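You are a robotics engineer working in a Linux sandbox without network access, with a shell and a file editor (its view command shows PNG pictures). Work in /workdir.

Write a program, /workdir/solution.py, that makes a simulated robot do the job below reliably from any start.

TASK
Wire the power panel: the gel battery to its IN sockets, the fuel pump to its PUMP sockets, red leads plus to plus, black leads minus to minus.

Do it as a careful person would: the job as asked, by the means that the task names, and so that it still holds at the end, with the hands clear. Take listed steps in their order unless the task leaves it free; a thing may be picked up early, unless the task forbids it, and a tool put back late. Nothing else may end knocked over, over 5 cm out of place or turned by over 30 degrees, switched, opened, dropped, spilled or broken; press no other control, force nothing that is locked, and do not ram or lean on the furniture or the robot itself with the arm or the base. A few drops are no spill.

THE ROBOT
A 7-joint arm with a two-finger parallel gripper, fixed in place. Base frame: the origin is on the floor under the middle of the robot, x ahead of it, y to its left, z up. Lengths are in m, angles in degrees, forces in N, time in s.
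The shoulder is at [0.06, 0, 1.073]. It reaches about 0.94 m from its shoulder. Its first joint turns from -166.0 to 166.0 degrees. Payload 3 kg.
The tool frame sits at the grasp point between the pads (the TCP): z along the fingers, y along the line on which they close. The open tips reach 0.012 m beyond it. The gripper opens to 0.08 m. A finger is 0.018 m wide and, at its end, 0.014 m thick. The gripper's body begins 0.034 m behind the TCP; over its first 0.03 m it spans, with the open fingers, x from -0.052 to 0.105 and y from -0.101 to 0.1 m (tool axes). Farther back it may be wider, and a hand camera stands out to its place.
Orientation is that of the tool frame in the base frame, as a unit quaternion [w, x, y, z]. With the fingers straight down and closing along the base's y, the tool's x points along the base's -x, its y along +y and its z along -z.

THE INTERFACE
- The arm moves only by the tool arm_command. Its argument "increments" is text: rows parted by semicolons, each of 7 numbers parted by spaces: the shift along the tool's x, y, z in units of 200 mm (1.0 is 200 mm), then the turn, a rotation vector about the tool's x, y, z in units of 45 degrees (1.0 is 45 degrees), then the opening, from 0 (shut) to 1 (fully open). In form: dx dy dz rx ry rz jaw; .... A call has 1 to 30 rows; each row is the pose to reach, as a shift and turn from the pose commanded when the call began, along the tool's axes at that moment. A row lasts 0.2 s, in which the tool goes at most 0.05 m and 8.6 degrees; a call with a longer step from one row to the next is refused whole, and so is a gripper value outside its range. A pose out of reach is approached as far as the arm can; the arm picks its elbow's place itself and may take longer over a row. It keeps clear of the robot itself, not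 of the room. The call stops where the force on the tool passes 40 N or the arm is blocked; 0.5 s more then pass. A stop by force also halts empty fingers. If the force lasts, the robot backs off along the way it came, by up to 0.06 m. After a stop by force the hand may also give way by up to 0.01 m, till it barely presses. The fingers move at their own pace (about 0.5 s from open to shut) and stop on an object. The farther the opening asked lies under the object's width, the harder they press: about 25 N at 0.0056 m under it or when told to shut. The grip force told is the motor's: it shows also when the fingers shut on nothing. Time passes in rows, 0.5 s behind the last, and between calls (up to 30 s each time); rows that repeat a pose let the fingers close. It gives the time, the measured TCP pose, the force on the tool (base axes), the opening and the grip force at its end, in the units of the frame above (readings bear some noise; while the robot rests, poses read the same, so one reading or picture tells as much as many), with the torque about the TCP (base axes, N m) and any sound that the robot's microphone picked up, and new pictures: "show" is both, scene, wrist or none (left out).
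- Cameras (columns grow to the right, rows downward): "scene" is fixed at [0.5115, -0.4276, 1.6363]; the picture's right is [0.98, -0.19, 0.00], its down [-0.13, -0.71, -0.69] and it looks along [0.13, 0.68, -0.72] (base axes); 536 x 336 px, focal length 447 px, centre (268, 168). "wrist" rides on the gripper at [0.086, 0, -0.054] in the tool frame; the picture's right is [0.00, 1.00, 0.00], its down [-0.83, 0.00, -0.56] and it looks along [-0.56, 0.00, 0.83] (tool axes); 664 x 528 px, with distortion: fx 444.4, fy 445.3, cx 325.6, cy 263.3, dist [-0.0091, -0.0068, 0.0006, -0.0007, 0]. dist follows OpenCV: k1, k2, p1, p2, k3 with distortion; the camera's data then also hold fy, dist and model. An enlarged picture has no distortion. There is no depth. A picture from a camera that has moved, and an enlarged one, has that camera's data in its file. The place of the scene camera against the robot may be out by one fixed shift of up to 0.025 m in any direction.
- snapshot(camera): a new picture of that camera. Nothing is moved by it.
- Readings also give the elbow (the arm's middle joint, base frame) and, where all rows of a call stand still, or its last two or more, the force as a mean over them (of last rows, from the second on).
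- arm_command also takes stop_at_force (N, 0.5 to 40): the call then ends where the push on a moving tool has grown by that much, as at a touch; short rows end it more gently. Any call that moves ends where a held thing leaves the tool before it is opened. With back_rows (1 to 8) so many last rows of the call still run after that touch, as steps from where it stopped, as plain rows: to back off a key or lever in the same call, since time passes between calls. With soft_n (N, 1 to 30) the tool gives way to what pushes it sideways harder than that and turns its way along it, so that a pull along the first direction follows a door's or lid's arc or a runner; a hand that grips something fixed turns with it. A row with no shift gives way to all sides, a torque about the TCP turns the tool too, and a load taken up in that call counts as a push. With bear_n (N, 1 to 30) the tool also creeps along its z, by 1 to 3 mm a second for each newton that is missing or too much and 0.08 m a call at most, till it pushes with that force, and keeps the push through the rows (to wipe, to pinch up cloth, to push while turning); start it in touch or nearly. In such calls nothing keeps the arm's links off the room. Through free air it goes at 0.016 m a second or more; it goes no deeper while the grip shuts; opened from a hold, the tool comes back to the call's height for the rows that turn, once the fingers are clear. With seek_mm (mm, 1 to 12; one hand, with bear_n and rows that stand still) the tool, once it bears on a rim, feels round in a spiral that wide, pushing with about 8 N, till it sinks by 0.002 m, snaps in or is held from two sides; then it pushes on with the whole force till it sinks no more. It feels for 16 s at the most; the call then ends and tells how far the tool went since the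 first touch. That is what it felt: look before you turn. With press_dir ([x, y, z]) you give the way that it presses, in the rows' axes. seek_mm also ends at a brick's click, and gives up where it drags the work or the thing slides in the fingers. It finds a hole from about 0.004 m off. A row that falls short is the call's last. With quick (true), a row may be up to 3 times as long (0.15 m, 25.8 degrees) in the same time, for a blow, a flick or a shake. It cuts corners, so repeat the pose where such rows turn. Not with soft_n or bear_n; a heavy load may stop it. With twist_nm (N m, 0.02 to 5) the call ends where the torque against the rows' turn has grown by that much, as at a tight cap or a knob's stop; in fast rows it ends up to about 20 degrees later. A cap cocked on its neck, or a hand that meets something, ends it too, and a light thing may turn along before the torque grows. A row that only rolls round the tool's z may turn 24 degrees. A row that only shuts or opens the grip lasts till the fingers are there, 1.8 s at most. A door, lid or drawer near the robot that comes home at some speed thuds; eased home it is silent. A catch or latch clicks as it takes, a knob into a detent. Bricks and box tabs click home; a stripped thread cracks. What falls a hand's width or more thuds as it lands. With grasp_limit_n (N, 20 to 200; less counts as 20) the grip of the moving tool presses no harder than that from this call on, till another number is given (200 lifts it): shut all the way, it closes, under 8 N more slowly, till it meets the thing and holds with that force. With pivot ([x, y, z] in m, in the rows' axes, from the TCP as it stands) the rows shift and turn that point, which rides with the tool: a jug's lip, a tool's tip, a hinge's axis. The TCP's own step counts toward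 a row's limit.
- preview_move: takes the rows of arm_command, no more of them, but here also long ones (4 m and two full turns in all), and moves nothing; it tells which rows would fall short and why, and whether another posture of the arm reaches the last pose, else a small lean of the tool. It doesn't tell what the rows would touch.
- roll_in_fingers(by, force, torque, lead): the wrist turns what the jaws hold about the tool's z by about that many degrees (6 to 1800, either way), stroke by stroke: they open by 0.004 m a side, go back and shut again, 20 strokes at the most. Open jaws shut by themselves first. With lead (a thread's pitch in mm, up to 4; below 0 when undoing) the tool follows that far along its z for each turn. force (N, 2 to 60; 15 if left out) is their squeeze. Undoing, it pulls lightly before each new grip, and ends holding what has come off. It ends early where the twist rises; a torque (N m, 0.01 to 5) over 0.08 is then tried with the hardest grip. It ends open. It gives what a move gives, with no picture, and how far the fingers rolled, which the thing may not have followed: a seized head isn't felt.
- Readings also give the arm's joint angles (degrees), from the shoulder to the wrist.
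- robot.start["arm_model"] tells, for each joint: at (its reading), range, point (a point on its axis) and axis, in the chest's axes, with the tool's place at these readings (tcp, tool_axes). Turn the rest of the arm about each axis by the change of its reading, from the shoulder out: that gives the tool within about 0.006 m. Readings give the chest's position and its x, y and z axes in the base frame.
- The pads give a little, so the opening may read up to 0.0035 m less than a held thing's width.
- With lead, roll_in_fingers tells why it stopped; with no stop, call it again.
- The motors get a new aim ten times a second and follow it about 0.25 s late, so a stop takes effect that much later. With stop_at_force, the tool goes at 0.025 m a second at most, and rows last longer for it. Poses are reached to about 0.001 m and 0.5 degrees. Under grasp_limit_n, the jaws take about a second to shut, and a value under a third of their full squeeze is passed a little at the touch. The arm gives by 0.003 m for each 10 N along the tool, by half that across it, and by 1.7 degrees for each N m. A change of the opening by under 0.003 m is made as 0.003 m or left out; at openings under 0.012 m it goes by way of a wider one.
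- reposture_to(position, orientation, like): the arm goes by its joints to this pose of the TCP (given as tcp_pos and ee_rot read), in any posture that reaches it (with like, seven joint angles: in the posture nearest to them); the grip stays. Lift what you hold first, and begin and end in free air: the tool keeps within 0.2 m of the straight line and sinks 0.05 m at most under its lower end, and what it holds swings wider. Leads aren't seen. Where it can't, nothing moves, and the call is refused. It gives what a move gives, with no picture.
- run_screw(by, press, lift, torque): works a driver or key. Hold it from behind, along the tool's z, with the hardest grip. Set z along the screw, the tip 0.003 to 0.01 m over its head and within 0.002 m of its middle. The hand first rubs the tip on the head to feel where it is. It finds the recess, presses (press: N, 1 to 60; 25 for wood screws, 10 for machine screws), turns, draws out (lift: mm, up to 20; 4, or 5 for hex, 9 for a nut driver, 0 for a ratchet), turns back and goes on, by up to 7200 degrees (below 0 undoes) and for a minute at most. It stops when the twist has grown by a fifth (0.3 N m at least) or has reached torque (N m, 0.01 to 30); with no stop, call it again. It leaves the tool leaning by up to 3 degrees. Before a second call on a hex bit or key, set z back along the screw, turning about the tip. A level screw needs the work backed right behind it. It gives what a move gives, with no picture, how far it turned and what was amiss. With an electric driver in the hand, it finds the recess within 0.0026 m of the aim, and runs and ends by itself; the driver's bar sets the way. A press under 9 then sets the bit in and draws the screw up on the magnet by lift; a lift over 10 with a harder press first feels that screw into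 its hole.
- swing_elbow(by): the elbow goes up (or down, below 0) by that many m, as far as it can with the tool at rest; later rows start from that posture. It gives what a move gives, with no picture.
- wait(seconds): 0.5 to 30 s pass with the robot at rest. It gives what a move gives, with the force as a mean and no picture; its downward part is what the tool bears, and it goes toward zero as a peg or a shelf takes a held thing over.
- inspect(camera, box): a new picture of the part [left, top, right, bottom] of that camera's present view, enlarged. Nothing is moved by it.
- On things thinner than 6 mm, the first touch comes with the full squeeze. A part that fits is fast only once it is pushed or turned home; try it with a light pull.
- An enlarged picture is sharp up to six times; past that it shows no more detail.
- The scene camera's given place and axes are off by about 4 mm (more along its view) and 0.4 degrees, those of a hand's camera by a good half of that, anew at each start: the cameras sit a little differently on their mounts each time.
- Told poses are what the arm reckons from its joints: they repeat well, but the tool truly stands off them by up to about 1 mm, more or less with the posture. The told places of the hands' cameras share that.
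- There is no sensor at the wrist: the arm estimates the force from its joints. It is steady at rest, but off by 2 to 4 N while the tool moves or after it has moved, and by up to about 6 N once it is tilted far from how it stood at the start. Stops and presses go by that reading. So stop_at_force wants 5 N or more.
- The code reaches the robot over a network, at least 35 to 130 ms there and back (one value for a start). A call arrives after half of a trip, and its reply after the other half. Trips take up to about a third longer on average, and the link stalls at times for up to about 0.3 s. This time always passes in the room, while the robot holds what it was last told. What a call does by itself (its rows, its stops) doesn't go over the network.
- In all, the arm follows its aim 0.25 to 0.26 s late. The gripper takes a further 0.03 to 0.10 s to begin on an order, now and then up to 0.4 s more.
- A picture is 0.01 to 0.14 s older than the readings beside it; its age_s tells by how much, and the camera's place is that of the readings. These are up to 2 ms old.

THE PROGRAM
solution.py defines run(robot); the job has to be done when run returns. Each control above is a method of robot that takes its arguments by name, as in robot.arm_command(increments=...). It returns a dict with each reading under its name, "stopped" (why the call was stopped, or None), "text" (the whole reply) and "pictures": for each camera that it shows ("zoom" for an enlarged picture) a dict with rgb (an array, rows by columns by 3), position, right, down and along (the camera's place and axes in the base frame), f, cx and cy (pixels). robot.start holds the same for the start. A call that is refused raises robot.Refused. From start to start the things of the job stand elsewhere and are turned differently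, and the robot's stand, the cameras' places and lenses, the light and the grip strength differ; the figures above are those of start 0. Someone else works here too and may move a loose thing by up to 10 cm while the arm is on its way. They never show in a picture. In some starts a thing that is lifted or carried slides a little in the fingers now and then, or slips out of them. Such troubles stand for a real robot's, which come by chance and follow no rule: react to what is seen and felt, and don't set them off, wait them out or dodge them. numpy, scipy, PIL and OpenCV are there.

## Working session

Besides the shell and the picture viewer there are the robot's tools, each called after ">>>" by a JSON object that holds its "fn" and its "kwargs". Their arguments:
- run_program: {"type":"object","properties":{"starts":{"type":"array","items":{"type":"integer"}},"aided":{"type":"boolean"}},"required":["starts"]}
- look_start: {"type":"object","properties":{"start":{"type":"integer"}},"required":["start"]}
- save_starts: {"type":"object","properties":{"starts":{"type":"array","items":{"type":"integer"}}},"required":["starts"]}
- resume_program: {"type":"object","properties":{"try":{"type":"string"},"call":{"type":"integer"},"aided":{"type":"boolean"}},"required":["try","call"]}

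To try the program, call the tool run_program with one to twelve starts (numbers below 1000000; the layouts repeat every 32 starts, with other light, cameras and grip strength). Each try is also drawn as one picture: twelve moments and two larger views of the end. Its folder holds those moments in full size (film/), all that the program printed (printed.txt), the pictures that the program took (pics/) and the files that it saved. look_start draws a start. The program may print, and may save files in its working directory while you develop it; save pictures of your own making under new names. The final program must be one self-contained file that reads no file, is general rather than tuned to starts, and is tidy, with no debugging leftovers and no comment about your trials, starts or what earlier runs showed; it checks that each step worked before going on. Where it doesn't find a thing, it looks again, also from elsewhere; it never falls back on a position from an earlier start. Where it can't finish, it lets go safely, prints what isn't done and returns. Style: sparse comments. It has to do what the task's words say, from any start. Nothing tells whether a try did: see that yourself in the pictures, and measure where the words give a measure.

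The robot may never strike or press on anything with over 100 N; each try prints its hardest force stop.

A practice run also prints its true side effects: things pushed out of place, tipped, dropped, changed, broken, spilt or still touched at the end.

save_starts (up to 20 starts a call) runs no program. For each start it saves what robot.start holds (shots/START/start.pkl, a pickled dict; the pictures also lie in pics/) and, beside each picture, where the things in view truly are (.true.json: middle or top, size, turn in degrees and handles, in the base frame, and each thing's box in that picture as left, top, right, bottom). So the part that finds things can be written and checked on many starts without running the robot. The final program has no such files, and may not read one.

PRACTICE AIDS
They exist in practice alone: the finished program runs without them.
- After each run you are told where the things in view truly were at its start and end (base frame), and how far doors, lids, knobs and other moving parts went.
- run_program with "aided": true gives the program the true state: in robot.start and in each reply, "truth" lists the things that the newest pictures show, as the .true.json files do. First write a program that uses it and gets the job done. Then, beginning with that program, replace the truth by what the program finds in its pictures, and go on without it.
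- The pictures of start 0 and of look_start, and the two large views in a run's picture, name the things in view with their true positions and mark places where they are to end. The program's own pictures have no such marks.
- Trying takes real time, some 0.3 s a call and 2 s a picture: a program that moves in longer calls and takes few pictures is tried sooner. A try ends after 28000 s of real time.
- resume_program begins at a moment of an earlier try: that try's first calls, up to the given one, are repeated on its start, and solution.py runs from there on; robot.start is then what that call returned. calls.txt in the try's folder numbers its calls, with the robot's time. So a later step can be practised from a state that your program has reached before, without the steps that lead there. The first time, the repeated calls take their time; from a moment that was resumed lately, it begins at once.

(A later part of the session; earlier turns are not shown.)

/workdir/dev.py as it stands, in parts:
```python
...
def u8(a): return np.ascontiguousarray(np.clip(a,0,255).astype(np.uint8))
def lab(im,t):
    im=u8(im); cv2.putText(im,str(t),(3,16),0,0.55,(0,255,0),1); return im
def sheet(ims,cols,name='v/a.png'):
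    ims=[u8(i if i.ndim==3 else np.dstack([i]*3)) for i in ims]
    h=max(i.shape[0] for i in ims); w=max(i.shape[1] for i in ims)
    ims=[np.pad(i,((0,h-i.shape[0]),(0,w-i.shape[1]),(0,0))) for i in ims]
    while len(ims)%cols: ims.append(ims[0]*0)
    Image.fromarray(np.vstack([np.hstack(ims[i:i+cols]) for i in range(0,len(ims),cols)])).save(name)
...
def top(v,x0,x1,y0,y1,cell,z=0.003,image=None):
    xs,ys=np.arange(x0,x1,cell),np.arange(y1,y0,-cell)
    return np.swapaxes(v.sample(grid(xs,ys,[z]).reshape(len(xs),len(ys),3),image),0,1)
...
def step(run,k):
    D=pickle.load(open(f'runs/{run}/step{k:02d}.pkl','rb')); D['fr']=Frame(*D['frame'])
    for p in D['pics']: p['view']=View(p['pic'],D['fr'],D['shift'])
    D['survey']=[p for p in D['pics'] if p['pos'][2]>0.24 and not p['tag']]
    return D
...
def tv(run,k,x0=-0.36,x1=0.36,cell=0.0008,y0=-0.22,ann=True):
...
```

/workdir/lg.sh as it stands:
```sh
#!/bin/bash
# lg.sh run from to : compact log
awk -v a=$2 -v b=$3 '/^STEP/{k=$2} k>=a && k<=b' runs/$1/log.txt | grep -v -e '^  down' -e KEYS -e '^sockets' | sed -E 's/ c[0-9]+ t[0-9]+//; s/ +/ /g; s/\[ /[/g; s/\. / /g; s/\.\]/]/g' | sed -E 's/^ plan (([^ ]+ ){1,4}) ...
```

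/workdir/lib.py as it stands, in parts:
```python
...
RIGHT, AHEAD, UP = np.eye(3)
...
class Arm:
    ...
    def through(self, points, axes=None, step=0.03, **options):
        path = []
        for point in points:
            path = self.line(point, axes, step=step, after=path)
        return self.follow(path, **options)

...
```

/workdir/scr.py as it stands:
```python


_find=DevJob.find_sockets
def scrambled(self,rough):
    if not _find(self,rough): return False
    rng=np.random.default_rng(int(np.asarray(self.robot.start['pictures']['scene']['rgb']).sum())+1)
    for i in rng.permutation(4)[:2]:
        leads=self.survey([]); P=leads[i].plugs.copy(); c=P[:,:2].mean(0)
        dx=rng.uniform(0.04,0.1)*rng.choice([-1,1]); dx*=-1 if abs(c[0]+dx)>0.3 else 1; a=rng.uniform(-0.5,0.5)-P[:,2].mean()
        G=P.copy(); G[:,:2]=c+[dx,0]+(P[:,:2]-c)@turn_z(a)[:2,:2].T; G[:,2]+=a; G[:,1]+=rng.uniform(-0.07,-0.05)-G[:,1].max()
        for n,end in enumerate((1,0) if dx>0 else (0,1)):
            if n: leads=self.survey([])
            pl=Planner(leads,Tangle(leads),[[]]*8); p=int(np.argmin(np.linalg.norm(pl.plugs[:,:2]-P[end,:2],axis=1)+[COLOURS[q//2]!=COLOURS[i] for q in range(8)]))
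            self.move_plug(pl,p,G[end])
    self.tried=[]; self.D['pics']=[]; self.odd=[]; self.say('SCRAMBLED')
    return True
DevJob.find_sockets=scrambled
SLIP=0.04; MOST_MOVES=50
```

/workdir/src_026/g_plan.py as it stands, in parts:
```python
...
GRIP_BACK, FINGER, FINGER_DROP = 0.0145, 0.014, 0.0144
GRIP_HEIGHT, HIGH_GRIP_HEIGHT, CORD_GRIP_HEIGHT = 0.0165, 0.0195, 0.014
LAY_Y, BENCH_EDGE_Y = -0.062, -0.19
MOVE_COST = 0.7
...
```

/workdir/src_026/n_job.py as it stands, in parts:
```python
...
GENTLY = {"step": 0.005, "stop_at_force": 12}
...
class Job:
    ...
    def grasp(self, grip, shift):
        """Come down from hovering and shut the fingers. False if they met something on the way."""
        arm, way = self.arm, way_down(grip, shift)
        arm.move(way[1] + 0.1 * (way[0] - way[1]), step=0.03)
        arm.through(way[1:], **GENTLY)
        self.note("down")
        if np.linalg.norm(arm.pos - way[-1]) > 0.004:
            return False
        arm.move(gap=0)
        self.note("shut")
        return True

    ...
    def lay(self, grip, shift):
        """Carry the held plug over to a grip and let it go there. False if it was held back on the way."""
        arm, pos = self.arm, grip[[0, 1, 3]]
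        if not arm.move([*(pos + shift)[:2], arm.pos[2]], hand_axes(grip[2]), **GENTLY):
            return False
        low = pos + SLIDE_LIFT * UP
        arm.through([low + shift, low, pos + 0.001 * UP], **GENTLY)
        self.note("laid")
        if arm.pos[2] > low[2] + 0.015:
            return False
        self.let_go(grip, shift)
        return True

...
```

```bash
cd /workdir; grep STOP runs/027*/log.txt | grep -v INJ | cut -c6-230; grep -n -e 'passe' -e ' 40 N' runs/027_start4103/log.txt | head; head -c 600 runs/027_start4103/calls.txt; cat > t19.py <<'E'
from dev import *
ims=[]
for run,x in (('027_start4103',0.095),('027_start4108',-0.061)):
    k=len(glob.glob(f'runs/{run}/step*.pkl'))-2; D=step(run,k); p=min(D['survey'],key=lambda p:abs(p['pos'][0]-x))
    ims.append(lab(top(p['view'],x-0.08,x+0.08,-0.11,0.02,0.0003,0.048),run))
sheet(ims,2)
E
python3 t19.py
```

```text
027_start4098/log.txt:  STOP 61 [-197.4 -132.    27.2] [-1.6  1.1  1.5] o11.1 stopped in row 16: the force on the tool changed by as much as was asked; the commanded pose now lies on the r
027_start4098/log.txt:  STOP 79 [-89.3 -71.7  27.3] [-0.1 -0.2  2.7] o11.1 stopped in row 16: the force on the tool changed by as much as was asked; the commanded pose now lies on the r
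027_start4100/log.txt:  STOP 61 [-145.1  -75.    26. ] [ 0.7 -2.5  0. ] o11.0 stopped in row 16: the force on the tool changed by as much as was asked; the commanded pose now lies on the r
027_start4103/log.txt:  STOP 28 [-59.5 -65.3  28. ] [-0.8 -0.5  3.2] o11.1 stopped in row 16: the force on the tool changed by as much as was asked; the commanded pose now lies on the r
027_start4103/log.txt:  STOP 181 [ -58.5 -112.3   17. ] [-1.9 -2.2  7.1] o17.9 stopped in row 6: the force on the tool changed by as much as was asked; the commanded pose now lies on the ro
027_start4103/log.txt:  STOP 220 [ -49.7 -124.8   14.4] [-0.7 -0.3  1.5] o17.9 stopped in row 6: the force on the tool passed its limit at 40 N (the readings are from after the stop); the c
027_start4106/log.txt:  STOP 45 [-127.8  -75.4   17.7] [-2.4  1.4 -1.6] o11.2 stopped in row 16: the force on the tool changed by as much as was asked; the commanded pose now lies on the r
027_start4108/log.txt:  STOP 27 [ 223.8 -122.    26.2] [-1.4 -1.3  3. ] o11.1 stopped in row 16: the force on the tool changed by as much as was asked; the commanded pose now lies on the r
027_start4108/log.txt:  STOP 62 [ 93.8 -71.6  26. ] [-2.2 -0.5  3.7] o11.1 stopped in row 16: the force on the tool changed by as much as was asked; the commanded pose now lies on the r
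027_start4109/log.txt:  STOP 147 [160.1 -75.5  29.1] [-2.3 -2.   5. ] o11.0 stopped in row 15: the force on the tool changed by as much as was asked; the commanded pose now lies on the r
73:  STOP 220 [ -49.7 -124.8   14.4] [-0.7 -0.3  1.5] o17.9 stopped in row 6: the force on the tool passed its limit at 40 N (the readings are from after the stop); the c
74:  down c220 t370 [ -49.7 -124.8   14.4] F [-1. -0.  2.] o17.9 the force on the tool passed
1 2.9 s arm_command
2 3.1 s snapshot
3 5.3 s arm_command
4 5.3 s snapshot
5 7.6 s arm_command
6 7.6 s snapshot
7 9.1 s arm_command
8 9.2 s snapshot
9 11.0 s arm_command
10 11.0 s snapshot
11 12.5 s arm_command
12 12.6 s snapshot
13 14.6 s arm_command
14 14.6 s snapshot
15 16.4 s reposture_to
16 18.5 s arm_command
17 18.6 s snapshot
18 20.7 s arm_command
19 20.8 s snapshot
20 25.0 s arm_command
21 25.1 s snapshot
22 26.3 s arm_command
23 28.0 s arm_command
24 29.0 s arm_command
25 29.0 s inspect
26 32.8 s arm_command
27 37.1 s arm_command
28 40.9 s arm_command
29 41.8 s arm_command
30 43.5 s ar
```

View /workdir/v/a.png

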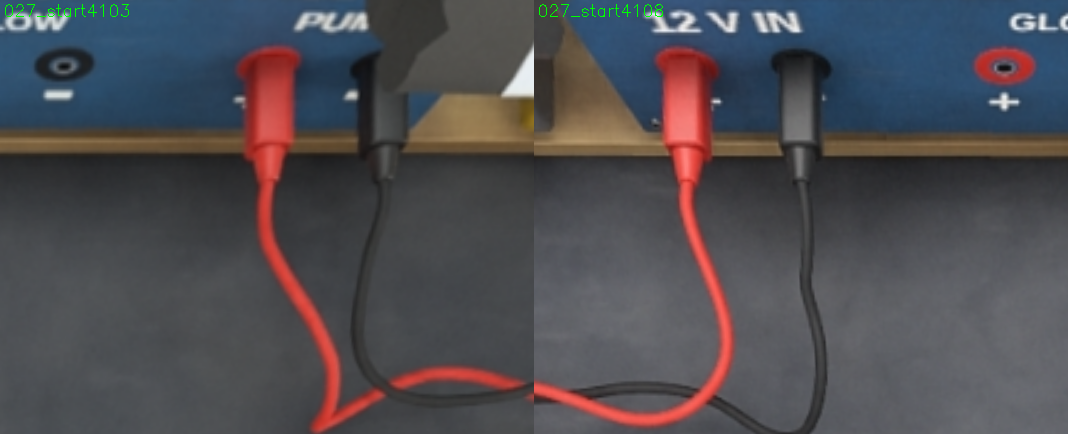

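```bash
cd /workdir && sed -n 52,84p runs/027_start4103/log.txt | cut -c1-190; cat > t20.py <<'E'
from dev import *
ims=[]
run='027_start4103'
for k in (6,8):
    D=step(run,k); ims.append(tv(run,k-1,-0.3,0.14,0.0007)); 
    H=[p for p in D['pics'] if 0.09<p['pos'][2]<0.11]; ims.append(lab(u8(H[0]['pic']['rgb'])[::-1,::-1][100:450],'hover'))
sheet(ims,2)
E
python3 t20.py; grep -h -B1 ' shut ' runs/02[0-7]*/log.txt | grep ' down ' | sed -E 's/[][]/ /g' | awk '$6<15.2{print $6,$10}' | sort -n | tr '\n' ';' | cut -c1-900
```

```text
  shut c165 t274 [-122.2  -80.9   16.8] F [-0.  1. -0.] o11.1 
  laid c169 t286 [-220.3  -76.2   17.7] F [-1. -0.  2.] o11.1 
STEP 5 c177 -220,-60,8 -20,-63,-52 (1.00) | -170,-74,24 -47,-59,8 (0.85) | -63,-51,21 101,-60,-4 (1.00) | 194,-103,-4 in-5 (0.87) T010100 0/1 0/2 2/1
 plan r0R@-12 r0L! r2L@2 r2R@16 r2L! b1R! r0R! r2R! b3L! b1L! cost 26.8
  hover c179 t302 [ -71.1 -143.2   99.2] F [-1.  1.  2.] o17.9 20 [0. 0.] 0.75 [ 1.   0.4 -1. ] 
  STOP 181 [ -58.5 -112.3   17. ] [-1.9 -2.2  7.1] o17.9 stopped in row 6: the force on the tool changed by as much as was asked; the commanded pose now lies on the ro
  down c181 t305 [ -58.5 -112.3   17. ] F [-2. -2.  7.] o17.9 the force on the tool change
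  shut c182 t306 [ -57.4 -112.8   17.2] F [ 1. -1.  5.] o2.1 
  laid c186 t316 [-103.4 -122.1   15.1] F [-2. -0.  4.] o2.0 
  SWING [20.0, 21.2, 40.3, 91.7, -8.5, 91.4, 16.8] [49.6, 17.1, 5.1, 91.8, 1.5, 90.9, 9.3] None 1.8999999999999773 [ 0.  0. -0.]
STEP 6 c195 -221,-59,0 -114,-60,7 (1.00) | -172,-74,13 -49,-50,11 (0.81) | -62,-46,18 100,-61,-8 (0.99) | 194,-103,-3 in-4 (0.87) T100100 0/1 2/1
 plan r0R! r2L@2 r0L! r2R@16 r2L! r2R! b3L! b1R! b1L! cost 19.6
  hover c197 t334 [-107.5 -103.8  100.7] F [-1. -1.  0.] o21.8 0 [0. 0.] 0.75 [ 0.8  0.4 -2.9] 
  down c199 t337 [-111.5  -73.6   15.8] F [-2. -1.  2.] o21.8 
  shut c200 t338 [-111.5  -73.6   15.9] F [-2. -0.  2.] o11.2 
  held c205 t346 [-93.6 -49.5  58.8] F [-1. -0.  2.] o11.2 [  0.6  35.3 -12.5] -5.5 
  ready c206 t347 [-95.3 -42.5  56.1] F [-1. -1.  1.] o11.2 
  press c208 t352 [-94.9 -18.4  56.7] F [-2. -5.  1.] o11.2 heard: snap it sank and bears again, or 
STEP 7 c216 -220,-58,9 in-5 (1.00) | -172,-75,13 -50,-50,11 (0.87) | -63,-46,18 100,-61,-9 (1.00) | 194,-103,-3 in-5 (0.88) T100100 0/1 2/1
 plan r2L@2 r2R@16 r2L! r2R! b3L! r0L! b1R! b1L! cost 18.9
  hover c218 t367 [ -41.3 -155.3   99.1] F [-0.  2.  1.] o17.9 23 [0. 0.] 0.77 [ 1.8 -2.   0. ] 
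  STOP 220 [ -49.7 -124.8   14.4] [-0.7 -0.3  1.5] o17.9 stopped in row 6: the force on the tool passed its limit at 40 N (the readings are from after the stop); the c
  down c220 t370 [ -49.7 -124.8   14.4] F [-1. -0.  2.] o17.9 the force on the tool passed
  shut c221 t371 [ -49.6 -124.7   14.3] F [-1. -0.  1.] o2.1 
  laid c225 t382 [   6.9 -141.    14.7] F [0. 0. 2.] o2.0 
STEP 8 c233 -219,-58,9 in-5 (1.00) | -170,-73,20 -47,-50,19 (0.91) | -50,-84,41 97,-61,-18 (0.76) | 194,-103,-3 in-5 (0.86) T100100 0/1 2/1
 plan r2L@2 r2R@16 b1R! r0L! r2L! r2R! b3L! b1L! cost 20.7
  hover c235 t398 [  -3.2 -137.9  100.2] F [-1. -1.  2.] o17.8 14 [0. 0.] 0.67 [ 1.  -1.3  0. ] 
  down c237 t401 [ -25.7 -113.7   14.8] F [-1. -0.  2.] o17.8 
  shut c238 t402 [ -25.7 -113.7   14.8] F [-1. -0.  2.] o2.9 
  laid c242 t412 [  20.6 -100.8   15.1] F [-0.  0.  3.] o2.9 
STEP 9 c250 -220,-58,9 in-5 (1.00) | -167,-72,36 28,-36,-7 (0.85) | 20,-59,2 97,-63,-6 (0.82) | 194,-103,-3 in-5 (0.87) T100100 0/1 2/1
 plan r2R@16 r2L@10 r2R! r2L! b3L! b1R! r0L! b1L! cost 20.2
13.9 0.;13.9 2.;14. 3.;14.1 5.;14.3 1.;14.3 2.;14.3 3.;14.4 2.;14.4 2.;14.4 2.;14.4 2.;14.5 2.;14.6 -1.;14.6 1.;14.7 -3.;14.8 2.;14.9 -0.;15. 0.;15.1 -2.;
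```

View /workdir/v/a.png

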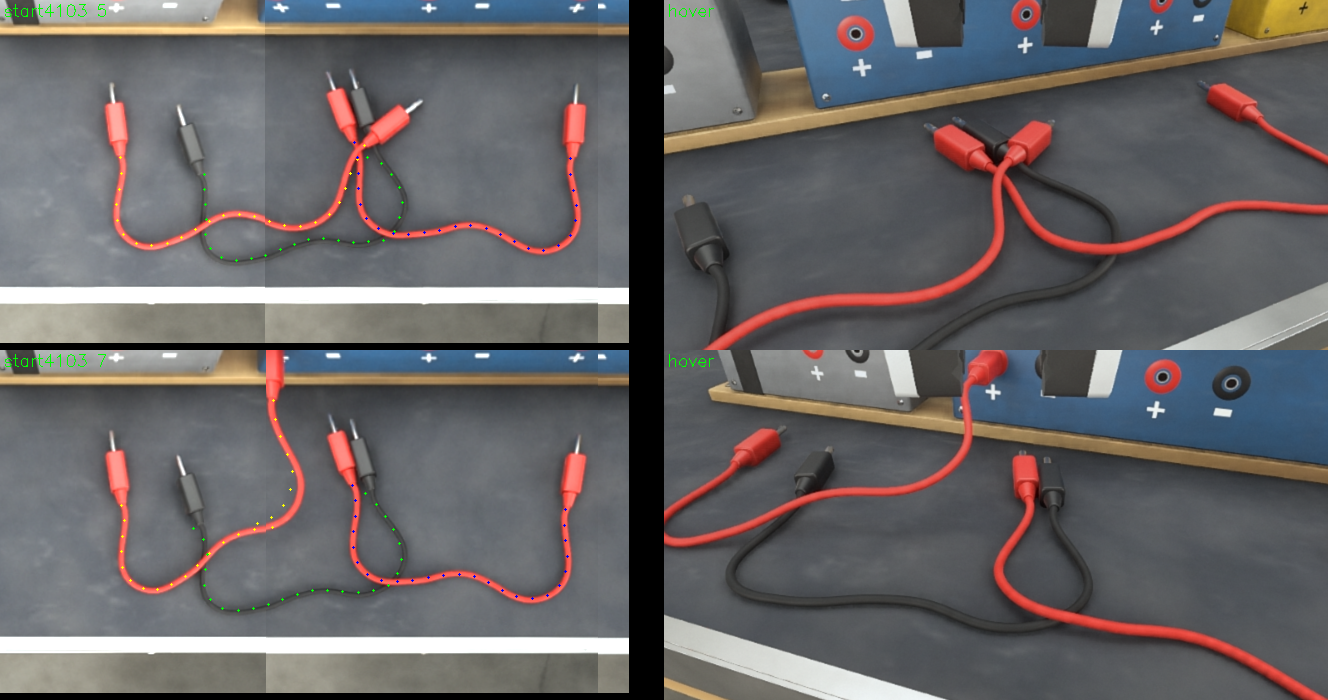

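```bash
cd /workdir && python3 - <<'E'
def sub(f,a,b):
    s=open(f).read(); assert s.count(a)==1,(f,a); open(f,'w').write(s.replace(a,b))
sub('src/g_plan.py','0.0165, 0.0195, 0.014\n','0.0165, 0.0195, 0.0152\n')
sub('src/n_job.py','arm.through(way[1:], **GENTLY)','arm.through([way[1], *np.linspace(way[2], way[3], 7)], **GENTLY)')
sub('src/n_job.py','arm.through([low + shift, low, pos + 0.001 * UP], **GENTLY)','arm.through([low + shift, *np.linspace(low, pos + 0.001 * UP, 6)], **GENTLY)')
E
./mk.sh && cat lib.py devrun.py slip.py scr.py > solution.py; python3 -c "import solution"
```

```text
(no output)
```

>>> {"fn": "run_program", "kwargs": {"starts": [4103,4112,4113,4114,4116,4118,4119,4120,4122,4125]}}

```text
start 4103: the program ran to its end; ended at 676 s after 393 calls; force stops 0; side effects: none; picture: runs/028_start4103/film.png
truly, at the start (base frame, m): red lead middle [0.398, 0.403, 0.823]; red plug middle [0.424, 0.5, 0.826], turned -51.0 degrees; red plug middle [0.493, 0.403, 0.826], turned -50.0 degrees; black lead middle [0.474, 0.352, 0.822]; black plug middle [0.461, 0.452, 0.826], turned -30.0 degrees; black plug middle [0.562, 0.386, 0.826], turned -27.0 degrees; red lead middle [0.608, 0.22, 0.822]; red plug middle [0.601, 0.318, 0.826], turned -35.0 degrees; red plug middle [0.703, 0.248, 0.826], turned -35.0 degrees; black lead middle [0.654, 0.087, 0.821]; black plug middle [0.694, 0.177, 0.826], turned -63.0 degrees; black plug middle [0.75, 0.067, 0.826], turned -63.0 degrees
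truly, at the end (base frame, m): red lead middle [0.463, 0.441, 0.858]; red plug middle [0.472, 0.539, 0.868], turned -45.0 degrees; red plug middle [0.56, 0.451, 0.868], turned -45.0 degrees; black lead middle [0.486, 0.417, 0.858]; black plug middle [0.496, 0.515, 0.868], turned -45.0 degrees; black plug middle [0.585, 0.427, 0.868], turned -45.0 degrees; red lead middle [0.689, 0.22, 0.858]; red plug middle [0.695, 0.316, 0.868], turned 135.0 degrees; red plug middle [0.79, 0.221, 0.868], turned -45.0 degrees; black lead middle [0.716, 0.189, 0.86]; black plug middle [0.719, 0.292, 0.868], turned -45.0 degrees; black plug middle [0.815, 0.197, 0.868], turned -45.0 degrees
truly, parts that move: bench scale tare button slides from 0 (shut) to 2 (open) mm: -0 at the start, -0 to -0 on the way, -0 at the end
None [1 1 1 1 1 1 1 1] moves 15 j3 50 plan12 11r 11r 11r 11r 11r 11nosnap 13stop

start 4112: the program ran to its end; ended at 701 s after 413 calls; force stops 0; side effects: none; picture: runs/028_start4112/film.png
truly, at the start (base frame, m): red lead middle [0.317, 0.437, 0.822]; red plug middle [0.359, 0.526, 0.826], turned -64.0 degrees; red plug middle [0.414, 0.415, 0.826], turned -64.0 degrees; black lead middle [0.451, 0.221, 0.823]; black plug middle [0.463, 0.319, 0.826], turned -46.0 degrees; black plug middle [0.55, 0.23, 0.826], turned -46.0 degrees; red lead middle [0.5, 0.204, 0.822]; red plug middle [0.541, 0.294, 0.826], turned -63.0 degrees; red plug middle [0.597, 0.183, 0.826], turned -63.0 degrees; black lead middle [0.662, 0.046, 0.822]; black plug middle [0.654, 0.145, 0.826], turned -34.0 degrees; black plug middle [0.757, 0.076, 0.826], turned -34.0 degrees
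truly, at the end (base frame, m): red lead middle [0.462, 0.37, 0.862]; red plug middle [0.472, 0.468, 0.868], turned -45.0 degrees; red plug middle [0.561, 0.38, 0.868], turned -45.0 degrees; black lead middle [0.485, 0.348, 0.859]; black plug middle [0.496, 0.444, 0.868], turned -45.0 degrees; black plug middle [0.585, 0.356, 0.868], turned -45.0 degrees; red lead middle [0.689, 0.145, 0.859]; red plug middle [0.695, 0.245, 0.868], turned -45.0 degrees; red plug middle [0.791, 0.15, 0.868], turned -45.0 degrees; black lead middle [0.715, 0.119, 0.861]; black plug middle [0.719, 0.221, 0.868], turned -45.0 degrees; black plug middle [0.815, 0.126, 0.868], turned -45.0 degrees
truly, parts that move: bench scale tare button slides from 0 (shut) to 2 (open) mm: -0 at the start, -0 to -0 on the way, -0 at the end
None [1 1 1 1 1 1 1 1] moves 17 j3 43 plan14 2stop 12stop

start 4113: the program ran to its end; ended at 884 s after 488 calls; force stops 0; side effects: none; picture: runs/028_start4113/film.png
truly, at the start (base frame, m): red lead middle [0.404, 0.371, 0.822]; red plug middle [0.417, 0.469, 0.826], turned -46.0 degrees; red plug middle [0.503, 0.38, 0.826], turned -46.0 degrees; black lead middle [0.402, 0.309, 0.823]; black plug middle [0.437, 0.401, 0.826], turned -59.0 degrees; black plug middle [0.5, 0.294, 0.826], turned -60.0 degrees; red lead middle [0.548, 0.167, 0.822]; red plug middle [0.578, 0.261, 0.826], turned -57.0 degrees; red plug middle [0.646, 0.158, 0.826], turned -57.0 degrees; black lead middle [0.695, -0.001, 0.822]; black plug middle [0.674, 0.095, 0.826], turned -26.0 degrees; black plug middle [0.785, 0.04, 0.826], turned -26.0 degrees
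truly, at the end (base frame, m): red lead middle [0.515, 0.265, 0.829]; red plug middle [0.486, 0.378, 0.827], turned -39.0 degrees; red plug middle [0.626, 0.259, 0.827], turned -45.0 degrees; black lead middle [0.45, 0.386, 0.849]; black plug middle [0.461, 0.48, 0.868], turned -45.0 degrees; black plug middle [0.549, 0.391, 0.868], turned -45.0 degrees; red lead middle [0.643, 0.158, 0.84]; red plug middle [0.622, 0.247, 0.841], turned -29.0 degrees; red plug middle [0.755, 0.186, 0.868], turned -45.0 degrees; black lead middle [0.678, 0.156, 0.86]; black plug middle [0.684, 0.257, 0.868], turned -45.0 degrees; black plug middle [0.779, 0.161, 0.868], turned -45.0 degrees; nitro engine middle [0.593, 0.683, 0.865], turned -65.0 degrees
truly, parts that move: bench scale tare button slides from 0 (shut) to 2 (open) mm: -0 at the start, -0 to -0 on the way, -0 at the end
the four leads weren't all found [0 0 1 1 0 1 1 1] moves 22 j3 87 0k 1k 1stop 2k 3k 4k 4stop 5k 5stop 6k 6stop 7k 8k 20stop 21stop

start 4114: the program ran to its end; ended at 689 s after 405 calls; force stops 0; side effects: none; picture: runs/028_start4114/film.png
truly, at the start (base frame, m): red lead middle [0.356, 0.42, 0.823]; red plug middle [0.37, 0.518, 0.826], turned -47.0 degrees; red plug middle [0.454, 0.428, 0.826], turned -47.0 degrees; black lead middle [0.418, 0.394, 0.822]; black plug middle [0.442, 0.489, 0.826], turned -53.0 degrees; black plug middle [0.516, 0.39, 0.826], turned -53.0 degrees; red lead middle [0.553, 0.241, 0.822]; red plug middle [0.53, 0.337, 0.826], turned -26.0 degrees; red plug middle [0.642, 0.283, 0.826], turned -26.0 degrees; black lead middle [0.722, 0.055, 0.822]; black plug middle [0.678, 0.143, 0.826], turned -12.0 degrees; black plug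 middle [0.799, 0.117, 0.826], turned -12.0 degrees
truly, at the end (base frame, m): red lead middle [0.427, 0.476, 0.86]; red plug middle [0.437, 0.574, 0.868], turned -45.0 degrees; red plug middle [0.525, 0.486, 0.868], turned -45.0 degrees; black lead middle [0.452, 0.452, 0.858]; black plug middle [0.461, 0.55, 0.868], turned -45.0 degrees; black plug middle [0.549, 0.462, 0.868], turned -45.0 degrees; red lead middle [0.654, 0.25, 0.86]; red plug middle [0.66, 0.351, 0.868], turned -45.0 degrees; red plug middle [0.755, 0.256, 0.868], turned -45.0 degrees; black lead middle [0.678, 0.226, 0.862]; black plug middle [0.684, 0.327, 0.868], turned -45.0 degrees; black plug middle [0.779, 0.232, 0.868], turned -45.0 degrees
truly, parts that move: bench scale tare button slides from 0 (shut) to 2 (open) mm: -0 at the start, -0 to -0 on the way, -0 at the end
None [1 1 1 1 1 1 1 1] moves 17 j3 39 plan6 8stop

start 4116: the program ran to its end; ended at 842 s after 490 calls; force stops 0; side effects: none; picture: runs/028_start4116/film.png
truly, at the start (base frame, m): red lead middle [0.43, 0.311, 0.821]; red plug middle [0.443, 0.409, 0.826], turned -47.0 degrees; red plug middle [0.528, 0.318, 0.826], turned -47.0 degrees; black lead middle [0.564, 0.249, 0.823]; black plug middle [0.576, 0.355, 0.826], turned -46.0 degrees; black plug middle [0.662, 0.266, 0.826], turned -46.0 degrees; red lead middle [0.609, 0.202, 0.822]; red plug middle [0.61, 0.301, 0.826], turned -39.0 degrees; red plug middle [0.706, 0.223, 0.826], turned -39.0 degrees; black lead middle [0.789, -0.003, 0.822]; black plug middle [0.767, 0.093, 0.826], turned -26.0 degrees; black plug middle [0.879, 0.039, 0.826], turned -26.0 degrees
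truly, at the end (base frame, m): red lead middle [0.533, 0.37, 0.858]; red plug middle [0.543, 0.468, 0.868], turned -45.0 degrees; red plug middle [0.631, 0.38, 0.868], turned -45.0 degrees; black lead middle [0.558, 0.34, 0.853]; black plug middle [0.567, 0.444, 0.868], turned -45.0 degrees; black plug middle [0.655, 0.355, 0.868], turned -45.0 degrees; red lead middle [0.76, 0.144, 0.859]; red plug middle [0.766, 0.245, 0.868], turned -45.0 degrees; red plug middle [0.861, 0.15, 0.868], turned -44.0 degrees; black lead middle [0.787, 0.118, 0.861]; black plug middle [0.79, 0.221, 0.868], turned -45.0 degrees; black plug middle [0.885, 0.126, 0.868], turned -45.0 degrees
truly, parts that move: bench scale tare button slides from 0 (shut) to 2 (open) mm: -0 at the start, -0 to -0 on the way, -0 at the end
None [1 1 1 1 1 1 1 1] moves 21 j3 81 plan13 12stop 13stop 19stop

start 4118: the program ran to its end; ended at 706 s after 399 calls; force stops 0; side effects: none; picture: runs/028_start4118/film.png
truly, at the start (base frame, m): red lead middle [0.328, 0.389, 0.822]; red plug middle [0.343, 0.486, 0.826], turned -48.0 degrees; red plug middle [0.427, 0.395, 0.826], turned -48.0 degrees; black lead middle [0.484, 0.232, 0.822]; black plug middle [0.476, 0.33, 0.826], turned -34.0 degrees; black plug middle [0.578, 0.261, 0.826], turned -34.0 degrees; red lead middle [0.607, 0.119, 0.822]; red plug middle [0.616, 0.217, 0.826], turned -44.0 degrees; red plug middle [0.705, 0.131, 0.826], turned -44.0 degrees; black lead middle [0.745, -0.017, 0.822]; black plug middle [0.751, 0.081, 0.826], turned -42.0 degrees; black plug middle [0.843, -0.002, 0.826], turned -42.0 degrees
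truly, at the end (base frame, m): red lead middle [0.464, 0.372, 0.859]; red plug middle [0.472, 0.468, 0.868], turned -45.0 degrees; red plug middle [0.561, 0.38, 0.868], turned -45.0 degrees; black lead middle [0.487, 0.346, 0.857]; black plug middle [0.496, 0.444, 0.868], turned -45.0 degrees; black plug middle [0.585, 0.356, 0.868], turned -45.0 degrees; red lead middle [0.687, 0.144, 0.86]; red plug middle [0.695, 0.246, 0.868], turned -45.0 degrees; red plug middle [0.79, 0.15, 0.868], turned -45.0 degrees; black lead middle [0.716, 0.12, 0.86]; black plug middle [0.719, 0.222, 0.868], turned -45.0 degrees; black plug middle [0.814, 0.126, 0.868], turned -45.0 degrees
truly, parts that move: bench scale tare button slides from 0 (shut) to 2 (open) mm: -0 at the start, -0 to -0 on the way, -0 at the end
None [1 1 1 1 1 1 1 1] moves 16 j3 45 plan11 12stop

start 4119: the program ran to its end; ended at 600 s after 338 calls; force stops 0; side effects: none; picture: runs/028_start4119/film.png
truly, at the start (base frame, m): red lead middle [0.346, 0.461, 0.824]; red plug middle [0.326, 0.558, 0.826], turned -28.0 degrees; red plug middle [0.436, 0.5, 0.826], turned -27.0 degrees; black lead middle [0.423, 0.362, 0.823]; black plug middle [0.472, 0.449, 0.826], turned -67.0 degrees; black plug middle [0.518, 0.333, 0.826], turned -68.0 degrees; red lead middle [0.569, 0.22, 0.822]; red plug middle [0.603, 0.315, 0.826], turned -52.0 degrees; red plug middle [0.659, 0.22, 0.826], turned -49.0 degrees; black lead middle [0.628, 0.159, 0.824]; black plug middle [0.631, 0.255, 0.826], turned -43.0 degrees; black plug middle [0.728, 0.178, 0.826], turned -41.0 degrees
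truly, at the end (base frame, m): red lead middle [0.476, 0.473, 0.865]; red plug middle [0.472, 0.539, 0.868], turned -45.0 degrees; red plug middle [0.561, 0.45, 0.868], turned -45.0 degrees; black lead middle [0.493, 0.413, 0.847]; black plug middle [0.496, 0.515, 0.868], turned -45.0 degrees; black plug middle [0.585, 0.426, 0.868], turned -45.0 degrees; red lead middle [0.69, 0.214, 0.861]; red plug middle [0.695, 0.316, 0.868], turned -45.0 degrees; red plug middle [0.791, 0.221, 0.868], turned -45.0 degrees; black lead middle [0.714, 0.191, 0.859]; black plug middle [0.719, 0.292, 0.868], turned -45.0 degrees; black plug middle [0.815, 0.197, 0.868], turned -45.0 degrees
truly, parts that move: bench scale tare button slides from 0 (shut) to 2 (open) mm: -0 at the start, -0 to -0 on the way, -0 at the end
None [1 1 1 1 1 1 1 1] moves 12 j3 33 plan9 0stop 10r 10r 10r 10r 10r 10nosnap

start 4120: the program ran to its end; ended at 599 s after 353 calls; force stops 0; side effects: none; picture: runs/028_start4120/film.png
truly, at the start (base frame, m): red lead middle [0.322, 0.392, 0.822]; red plug middle [0.337, 0.49, 0.826], turned -48.0 degrees; red plug middle [0.42, 0.398, 0.826], turned -48.0 degrees; black lead middle [0.489, 0.265, 0.822]; black plug middle [0.509, 0.361, 0.826], turned -51.0 degrees; black plug middle [0.588, 0.266, 0.826], turned -51.0 degrees; red lead middle [0.625, 0.149, 0.822]; red plug middle [0.64, 0.246, 0.826], turned -47.0 degrees; red plug middle [0.724, 0.155, 0.826], turned -47.0 degrees; black lead middle [0.667, 0.065, 0.822]; black plug middle [0.637, 0.159, 0.826], turned -21.0 degrees; black plug middle [0.752, 0.114, 0.826], turned -21.0 degrees
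truly, at the end (base frame, m): red lead middle [0.462, 0.37, 0.861]; red plug middle [0.472, 0.468, 0.868], turned -45.0 degrees; red plug middle [0.561, 0.38, 0.868], turned -45.0 degrees; black lead middle [0.487, 0.346, 0.859]; black plug middle [0.496, 0.444, 0.868], turned -45.0 degrees; black plug middle [0.585, 0.356, 0.868], turned -45.0 degrees; red lead middle [0.688, 0.146, 0.857]; red plug middle [0.695, 0.245, 0.868], turned -45.0 degrees; red plug middle [0.791, 0.15, 0.868], turned -45.0 degrees; black lead middle [0.715, 0.121, 0.857]; black plug middle [0.719, 0.221, 0.868], turned -45.0 degrees; black plug middle [0.815, 0.126, 0.868], turned -45.0 degrees
truly, parts that move: bench scale tare button slides from 0 (shut) to 2 (open) mm: -0 at the start, -0 to -0 on the way, -0 at the end
None [1 1 1 1 1 1 1 1] moves 14 j3 40 plan10 9stop

start 4122: the program ran to its end; ended at 584 s after 340 calls; force stops 0; side effects: none; picture: runs/028_start4122/film.png
truly, at the start (base frame, m): red lead middle [0.37, 0.393, 0.822]; red plug middle [0.376, 0.491, 0.826], turned -43.0 degrees; red plug middle [0.467, 0.407, 0.826], turned -43.0 degrees; black lead middle [0.48, 0.282, 0.822]; black plug middle [0.512, 0.375, 0.826], turned -58.0 degrees; black plug middle [0.578, 0.27, 0.826], turned -58.0 degrees; red lead middle [0.604, 0.193, 0.822]; red plug middle [0.656, 0.278, 0.826], turned -69.0 degrees; red plug middle [0.696, 0.161, 0.826], turned -71.0 degrees; black lead middle [0.797, 0.013, 0.822]; black plug middle [0.755, 0.102, 0.826], turned -14.0 degrees; black plug middle [0.876, 0.073, 0.826], turned -14.0 degrees
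truly, at the end (base frame, m): red lead middle [0.496, 0.404, 0.86]; red plug middle [0.507, 0.504, 0.868], turned -45.0 degrees; red plug middle [0.596, 0.415, 0.868], turned -45.0 degrees; black lead middle [0.523, 0.382, 0.86]; black plug middle [0.532, 0.48, 0.868], turned -45.0 degrees; black plug middle [0.62, 0.391, 0.868], turned -45.0 degrees; red lead middle [0.723, 0.179, 0.86]; red plug middle [0.73, 0.281, 0.868], turned -45.0 degrees; red plug middle [0.826, 0.185, 0.868], turned -45.0 degrees; black lead middle [0.75, 0.156, 0.86]; black plug middle [0.754, 0.257, 0.868], turned -45.0 degrees; black plug middle [0.85, 0.161, 0.868], turned -45.0 degrees
truly, parts that move: bench scale tare button slides from 0 (shut) to 2 (open) mm: -0 at the start, -0 to -0 on the way, -0 at the end
None [1 1 1 1 1 1 1 1] moves 12 j3 53 plan12 5stop

start 4125: the program ran to its end; ended at 791 s after 450 calls; force stops 0; side effects: none; picture: runs/028_start4125/film.png
truly, at the start (base frame, m): red lead middle [0.35, 0.474, 0.822]; red plug middle [0.331, 0.571, 0.826], turned -28.0 degrees; red plug middle [0.441, 0.512, 0.826], turned -28.0 degrees; black lead middle [0.516, 0.265, 0.823]; black plug middle [0.536, 0.362, 0.826], turned -50.0 degrees; black plug middle [0.615, 0.266, 0.826], turned -50.0 degrees; red lead middle [0.589, 0.232, 0.822]; red plug middle [0.589, 0.33, 0.826], turned -39.0 degrees; red plug middle [0.686, 0.253, 0.826], turned -39.0 degrees; black lead middle [0.754, 0.068, 0.822]; black plug middle [0.738, 0.165, 0.826], turned -29.0 degrees; black plug middle [0.846, 0.104, 0.826], turned -29.0 degrees
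truly, at the end (base frame, m): red lead middle [0.462, 0.441, 0.856]; red plug middle [0.472, 0.539, 0.868], turned -45.0 degrees; red plug middle [0.561, 0.45, 0.868], turned -45.0 degrees; black lead middle [0.488, 0.417, 0.855]; black plug middle [0.496, 0.515, 0.868], turned -45.0 degrees; black plug middle [0.585, 0.426, 0.868], turned -45.0 degrees; red lead middle [0.689, 0.215, 0.861]; red plug middle [0.695, 0.316, 0.868], turned -45.0 degrees; red plug middle [0.79, 0.221, 0.868], turned -45.0 degrees; black lead middle [0.713, 0.191, 0.859]; black plug middle [0.719, 0.292, 0.868], turned -45.0 degrees; black plug middle [0.815, 0.197, 0.868], turned -45.0 degrees
truly, parts that move: bench scale tare button slides from 0 (shut) to 2 (open) mm: -0 at the start, -0 to -0 on the way, -0 at the end
None [1 1 1 1 1 1 1 1] moves 19 j3 52 plan6 5stop 13stop
```

```bash
cd /workdir && ls && cat final.sh && cat lg2.sh && wc -l src/* && ./lg2.sh 028_start4113 17 26 | head -150
```

```text
S0.npy
base0.py
cam0.py
cand.py
dev.py
devrun.py
e1.py
e2.py
e3.py
e4.py
e5.py
exp1.py
exp2.py
fb.py
final.sh
final_014.py
final_025.py
held.pkl
lg.sh
lg2.sh
lib.py
mk.sh
mont.py
old_job.py
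pics
runs
scr.py
sheet.py
shifts.npy
shots
slip.py
solution.py
src
src_009
src_010b
src_011b
src_013
src_019
src_026
start0
state.pkl
t0.py
t1.py
t10.py
t11.py
t12.py
t13.py
t14.py
t15.py
t16.py
t17.py
t18.py
t19.py
t2.py
t20.py
t3.py
t4.py
t5.py
t6.py
t7.py
t8.py
t9.py
t_cross.py
t_lead.py
t_plan.py
t_plug.py
t_seat.py
v
#!/bin/bash
# build the final program (no development hooks) as $1
cd /workdir; python3 - "$1" <<'P'
import glob,re,sys
parts=[open(f).read().strip('\n') for f in sorted(glob.glob('src/[a-z]_*.py'))]
s='\n\n\n'.join(parts)+'\n'
s=''.join(l for l in s.splitlines(True) if not re.match(r'\s*self\.(note|peek|seen|planned)\(',l))
compile(s,'x','exec'); open(sys.argv[1],'w').write(s)
P
#!/bin/bash
./lg.sh $1 $2 $3 | grep -e STEP -e plan -e STOP -e hover | sed -E 's/^ hover.* o[0-9.]+ /  g/; s/\[[-0-9. ]*\] $//; s/^ plan (([^ ]+ ?){1,3}).*/ \1/; s/^ STOP.*stopped in row [0-9]+: (.{24}).*/STOP \1/; s/ \[-?0 -?0\]//' | tr '\n' ' ' | sed 's/STEP /\n/g' | sed -E 's/ \([01]\.[0-9]+\)//g; s/ c[0-9]+//; s/in-[3-7]/in/g; s/ +/ /g' | tr -d "'" | cut -c1-220; echo
   26 src/a_head.py
   81 src/b_cam.py
   47 src/c_fix.py
   83 src/d_ring.py
  159 src/e_plug.py
  243 src/f_lead.py
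  340 src/g_plan.py
   43 src/h_held.py
   80 src/m_arm.py
  301 src/n_job.py
   16 src/z_run.py
 1419 total

17 -16,-63,10 28,-80,81 | in in | in in | 236,-132,-2 299,-62,17 T000000 2/0 r0L@-14 r0R@0 b3L! g12 0.74 
18 -114,-82,-145 31,-53,84 | in in | in in | 237,-132,-2 300,-61,17 T100000 0/1 b3L! r0R@0 r0L@-16 g0 0.57 
19 -125,-62,41 31,-53,85 | in in | in in | in 296,-59,-32 T100001 0/1 3/2 b3R! r0R@0 r0L@-16 g4 0.57 
20 -126,-62,39 31,-53,85 | in in | in in | in in T100001 0/1 3/2 r0R@0 r0L@-16 r0R! g23 [-5.2 -10.8] 0.71 STOP the force on the tool ch 
21 in -93,-82,-170 | in in | 94,-24,-35 in | in in T100001 0/1 0/2 3/2 STOP the force on the tool ch 
22 NOT FOUND 
```

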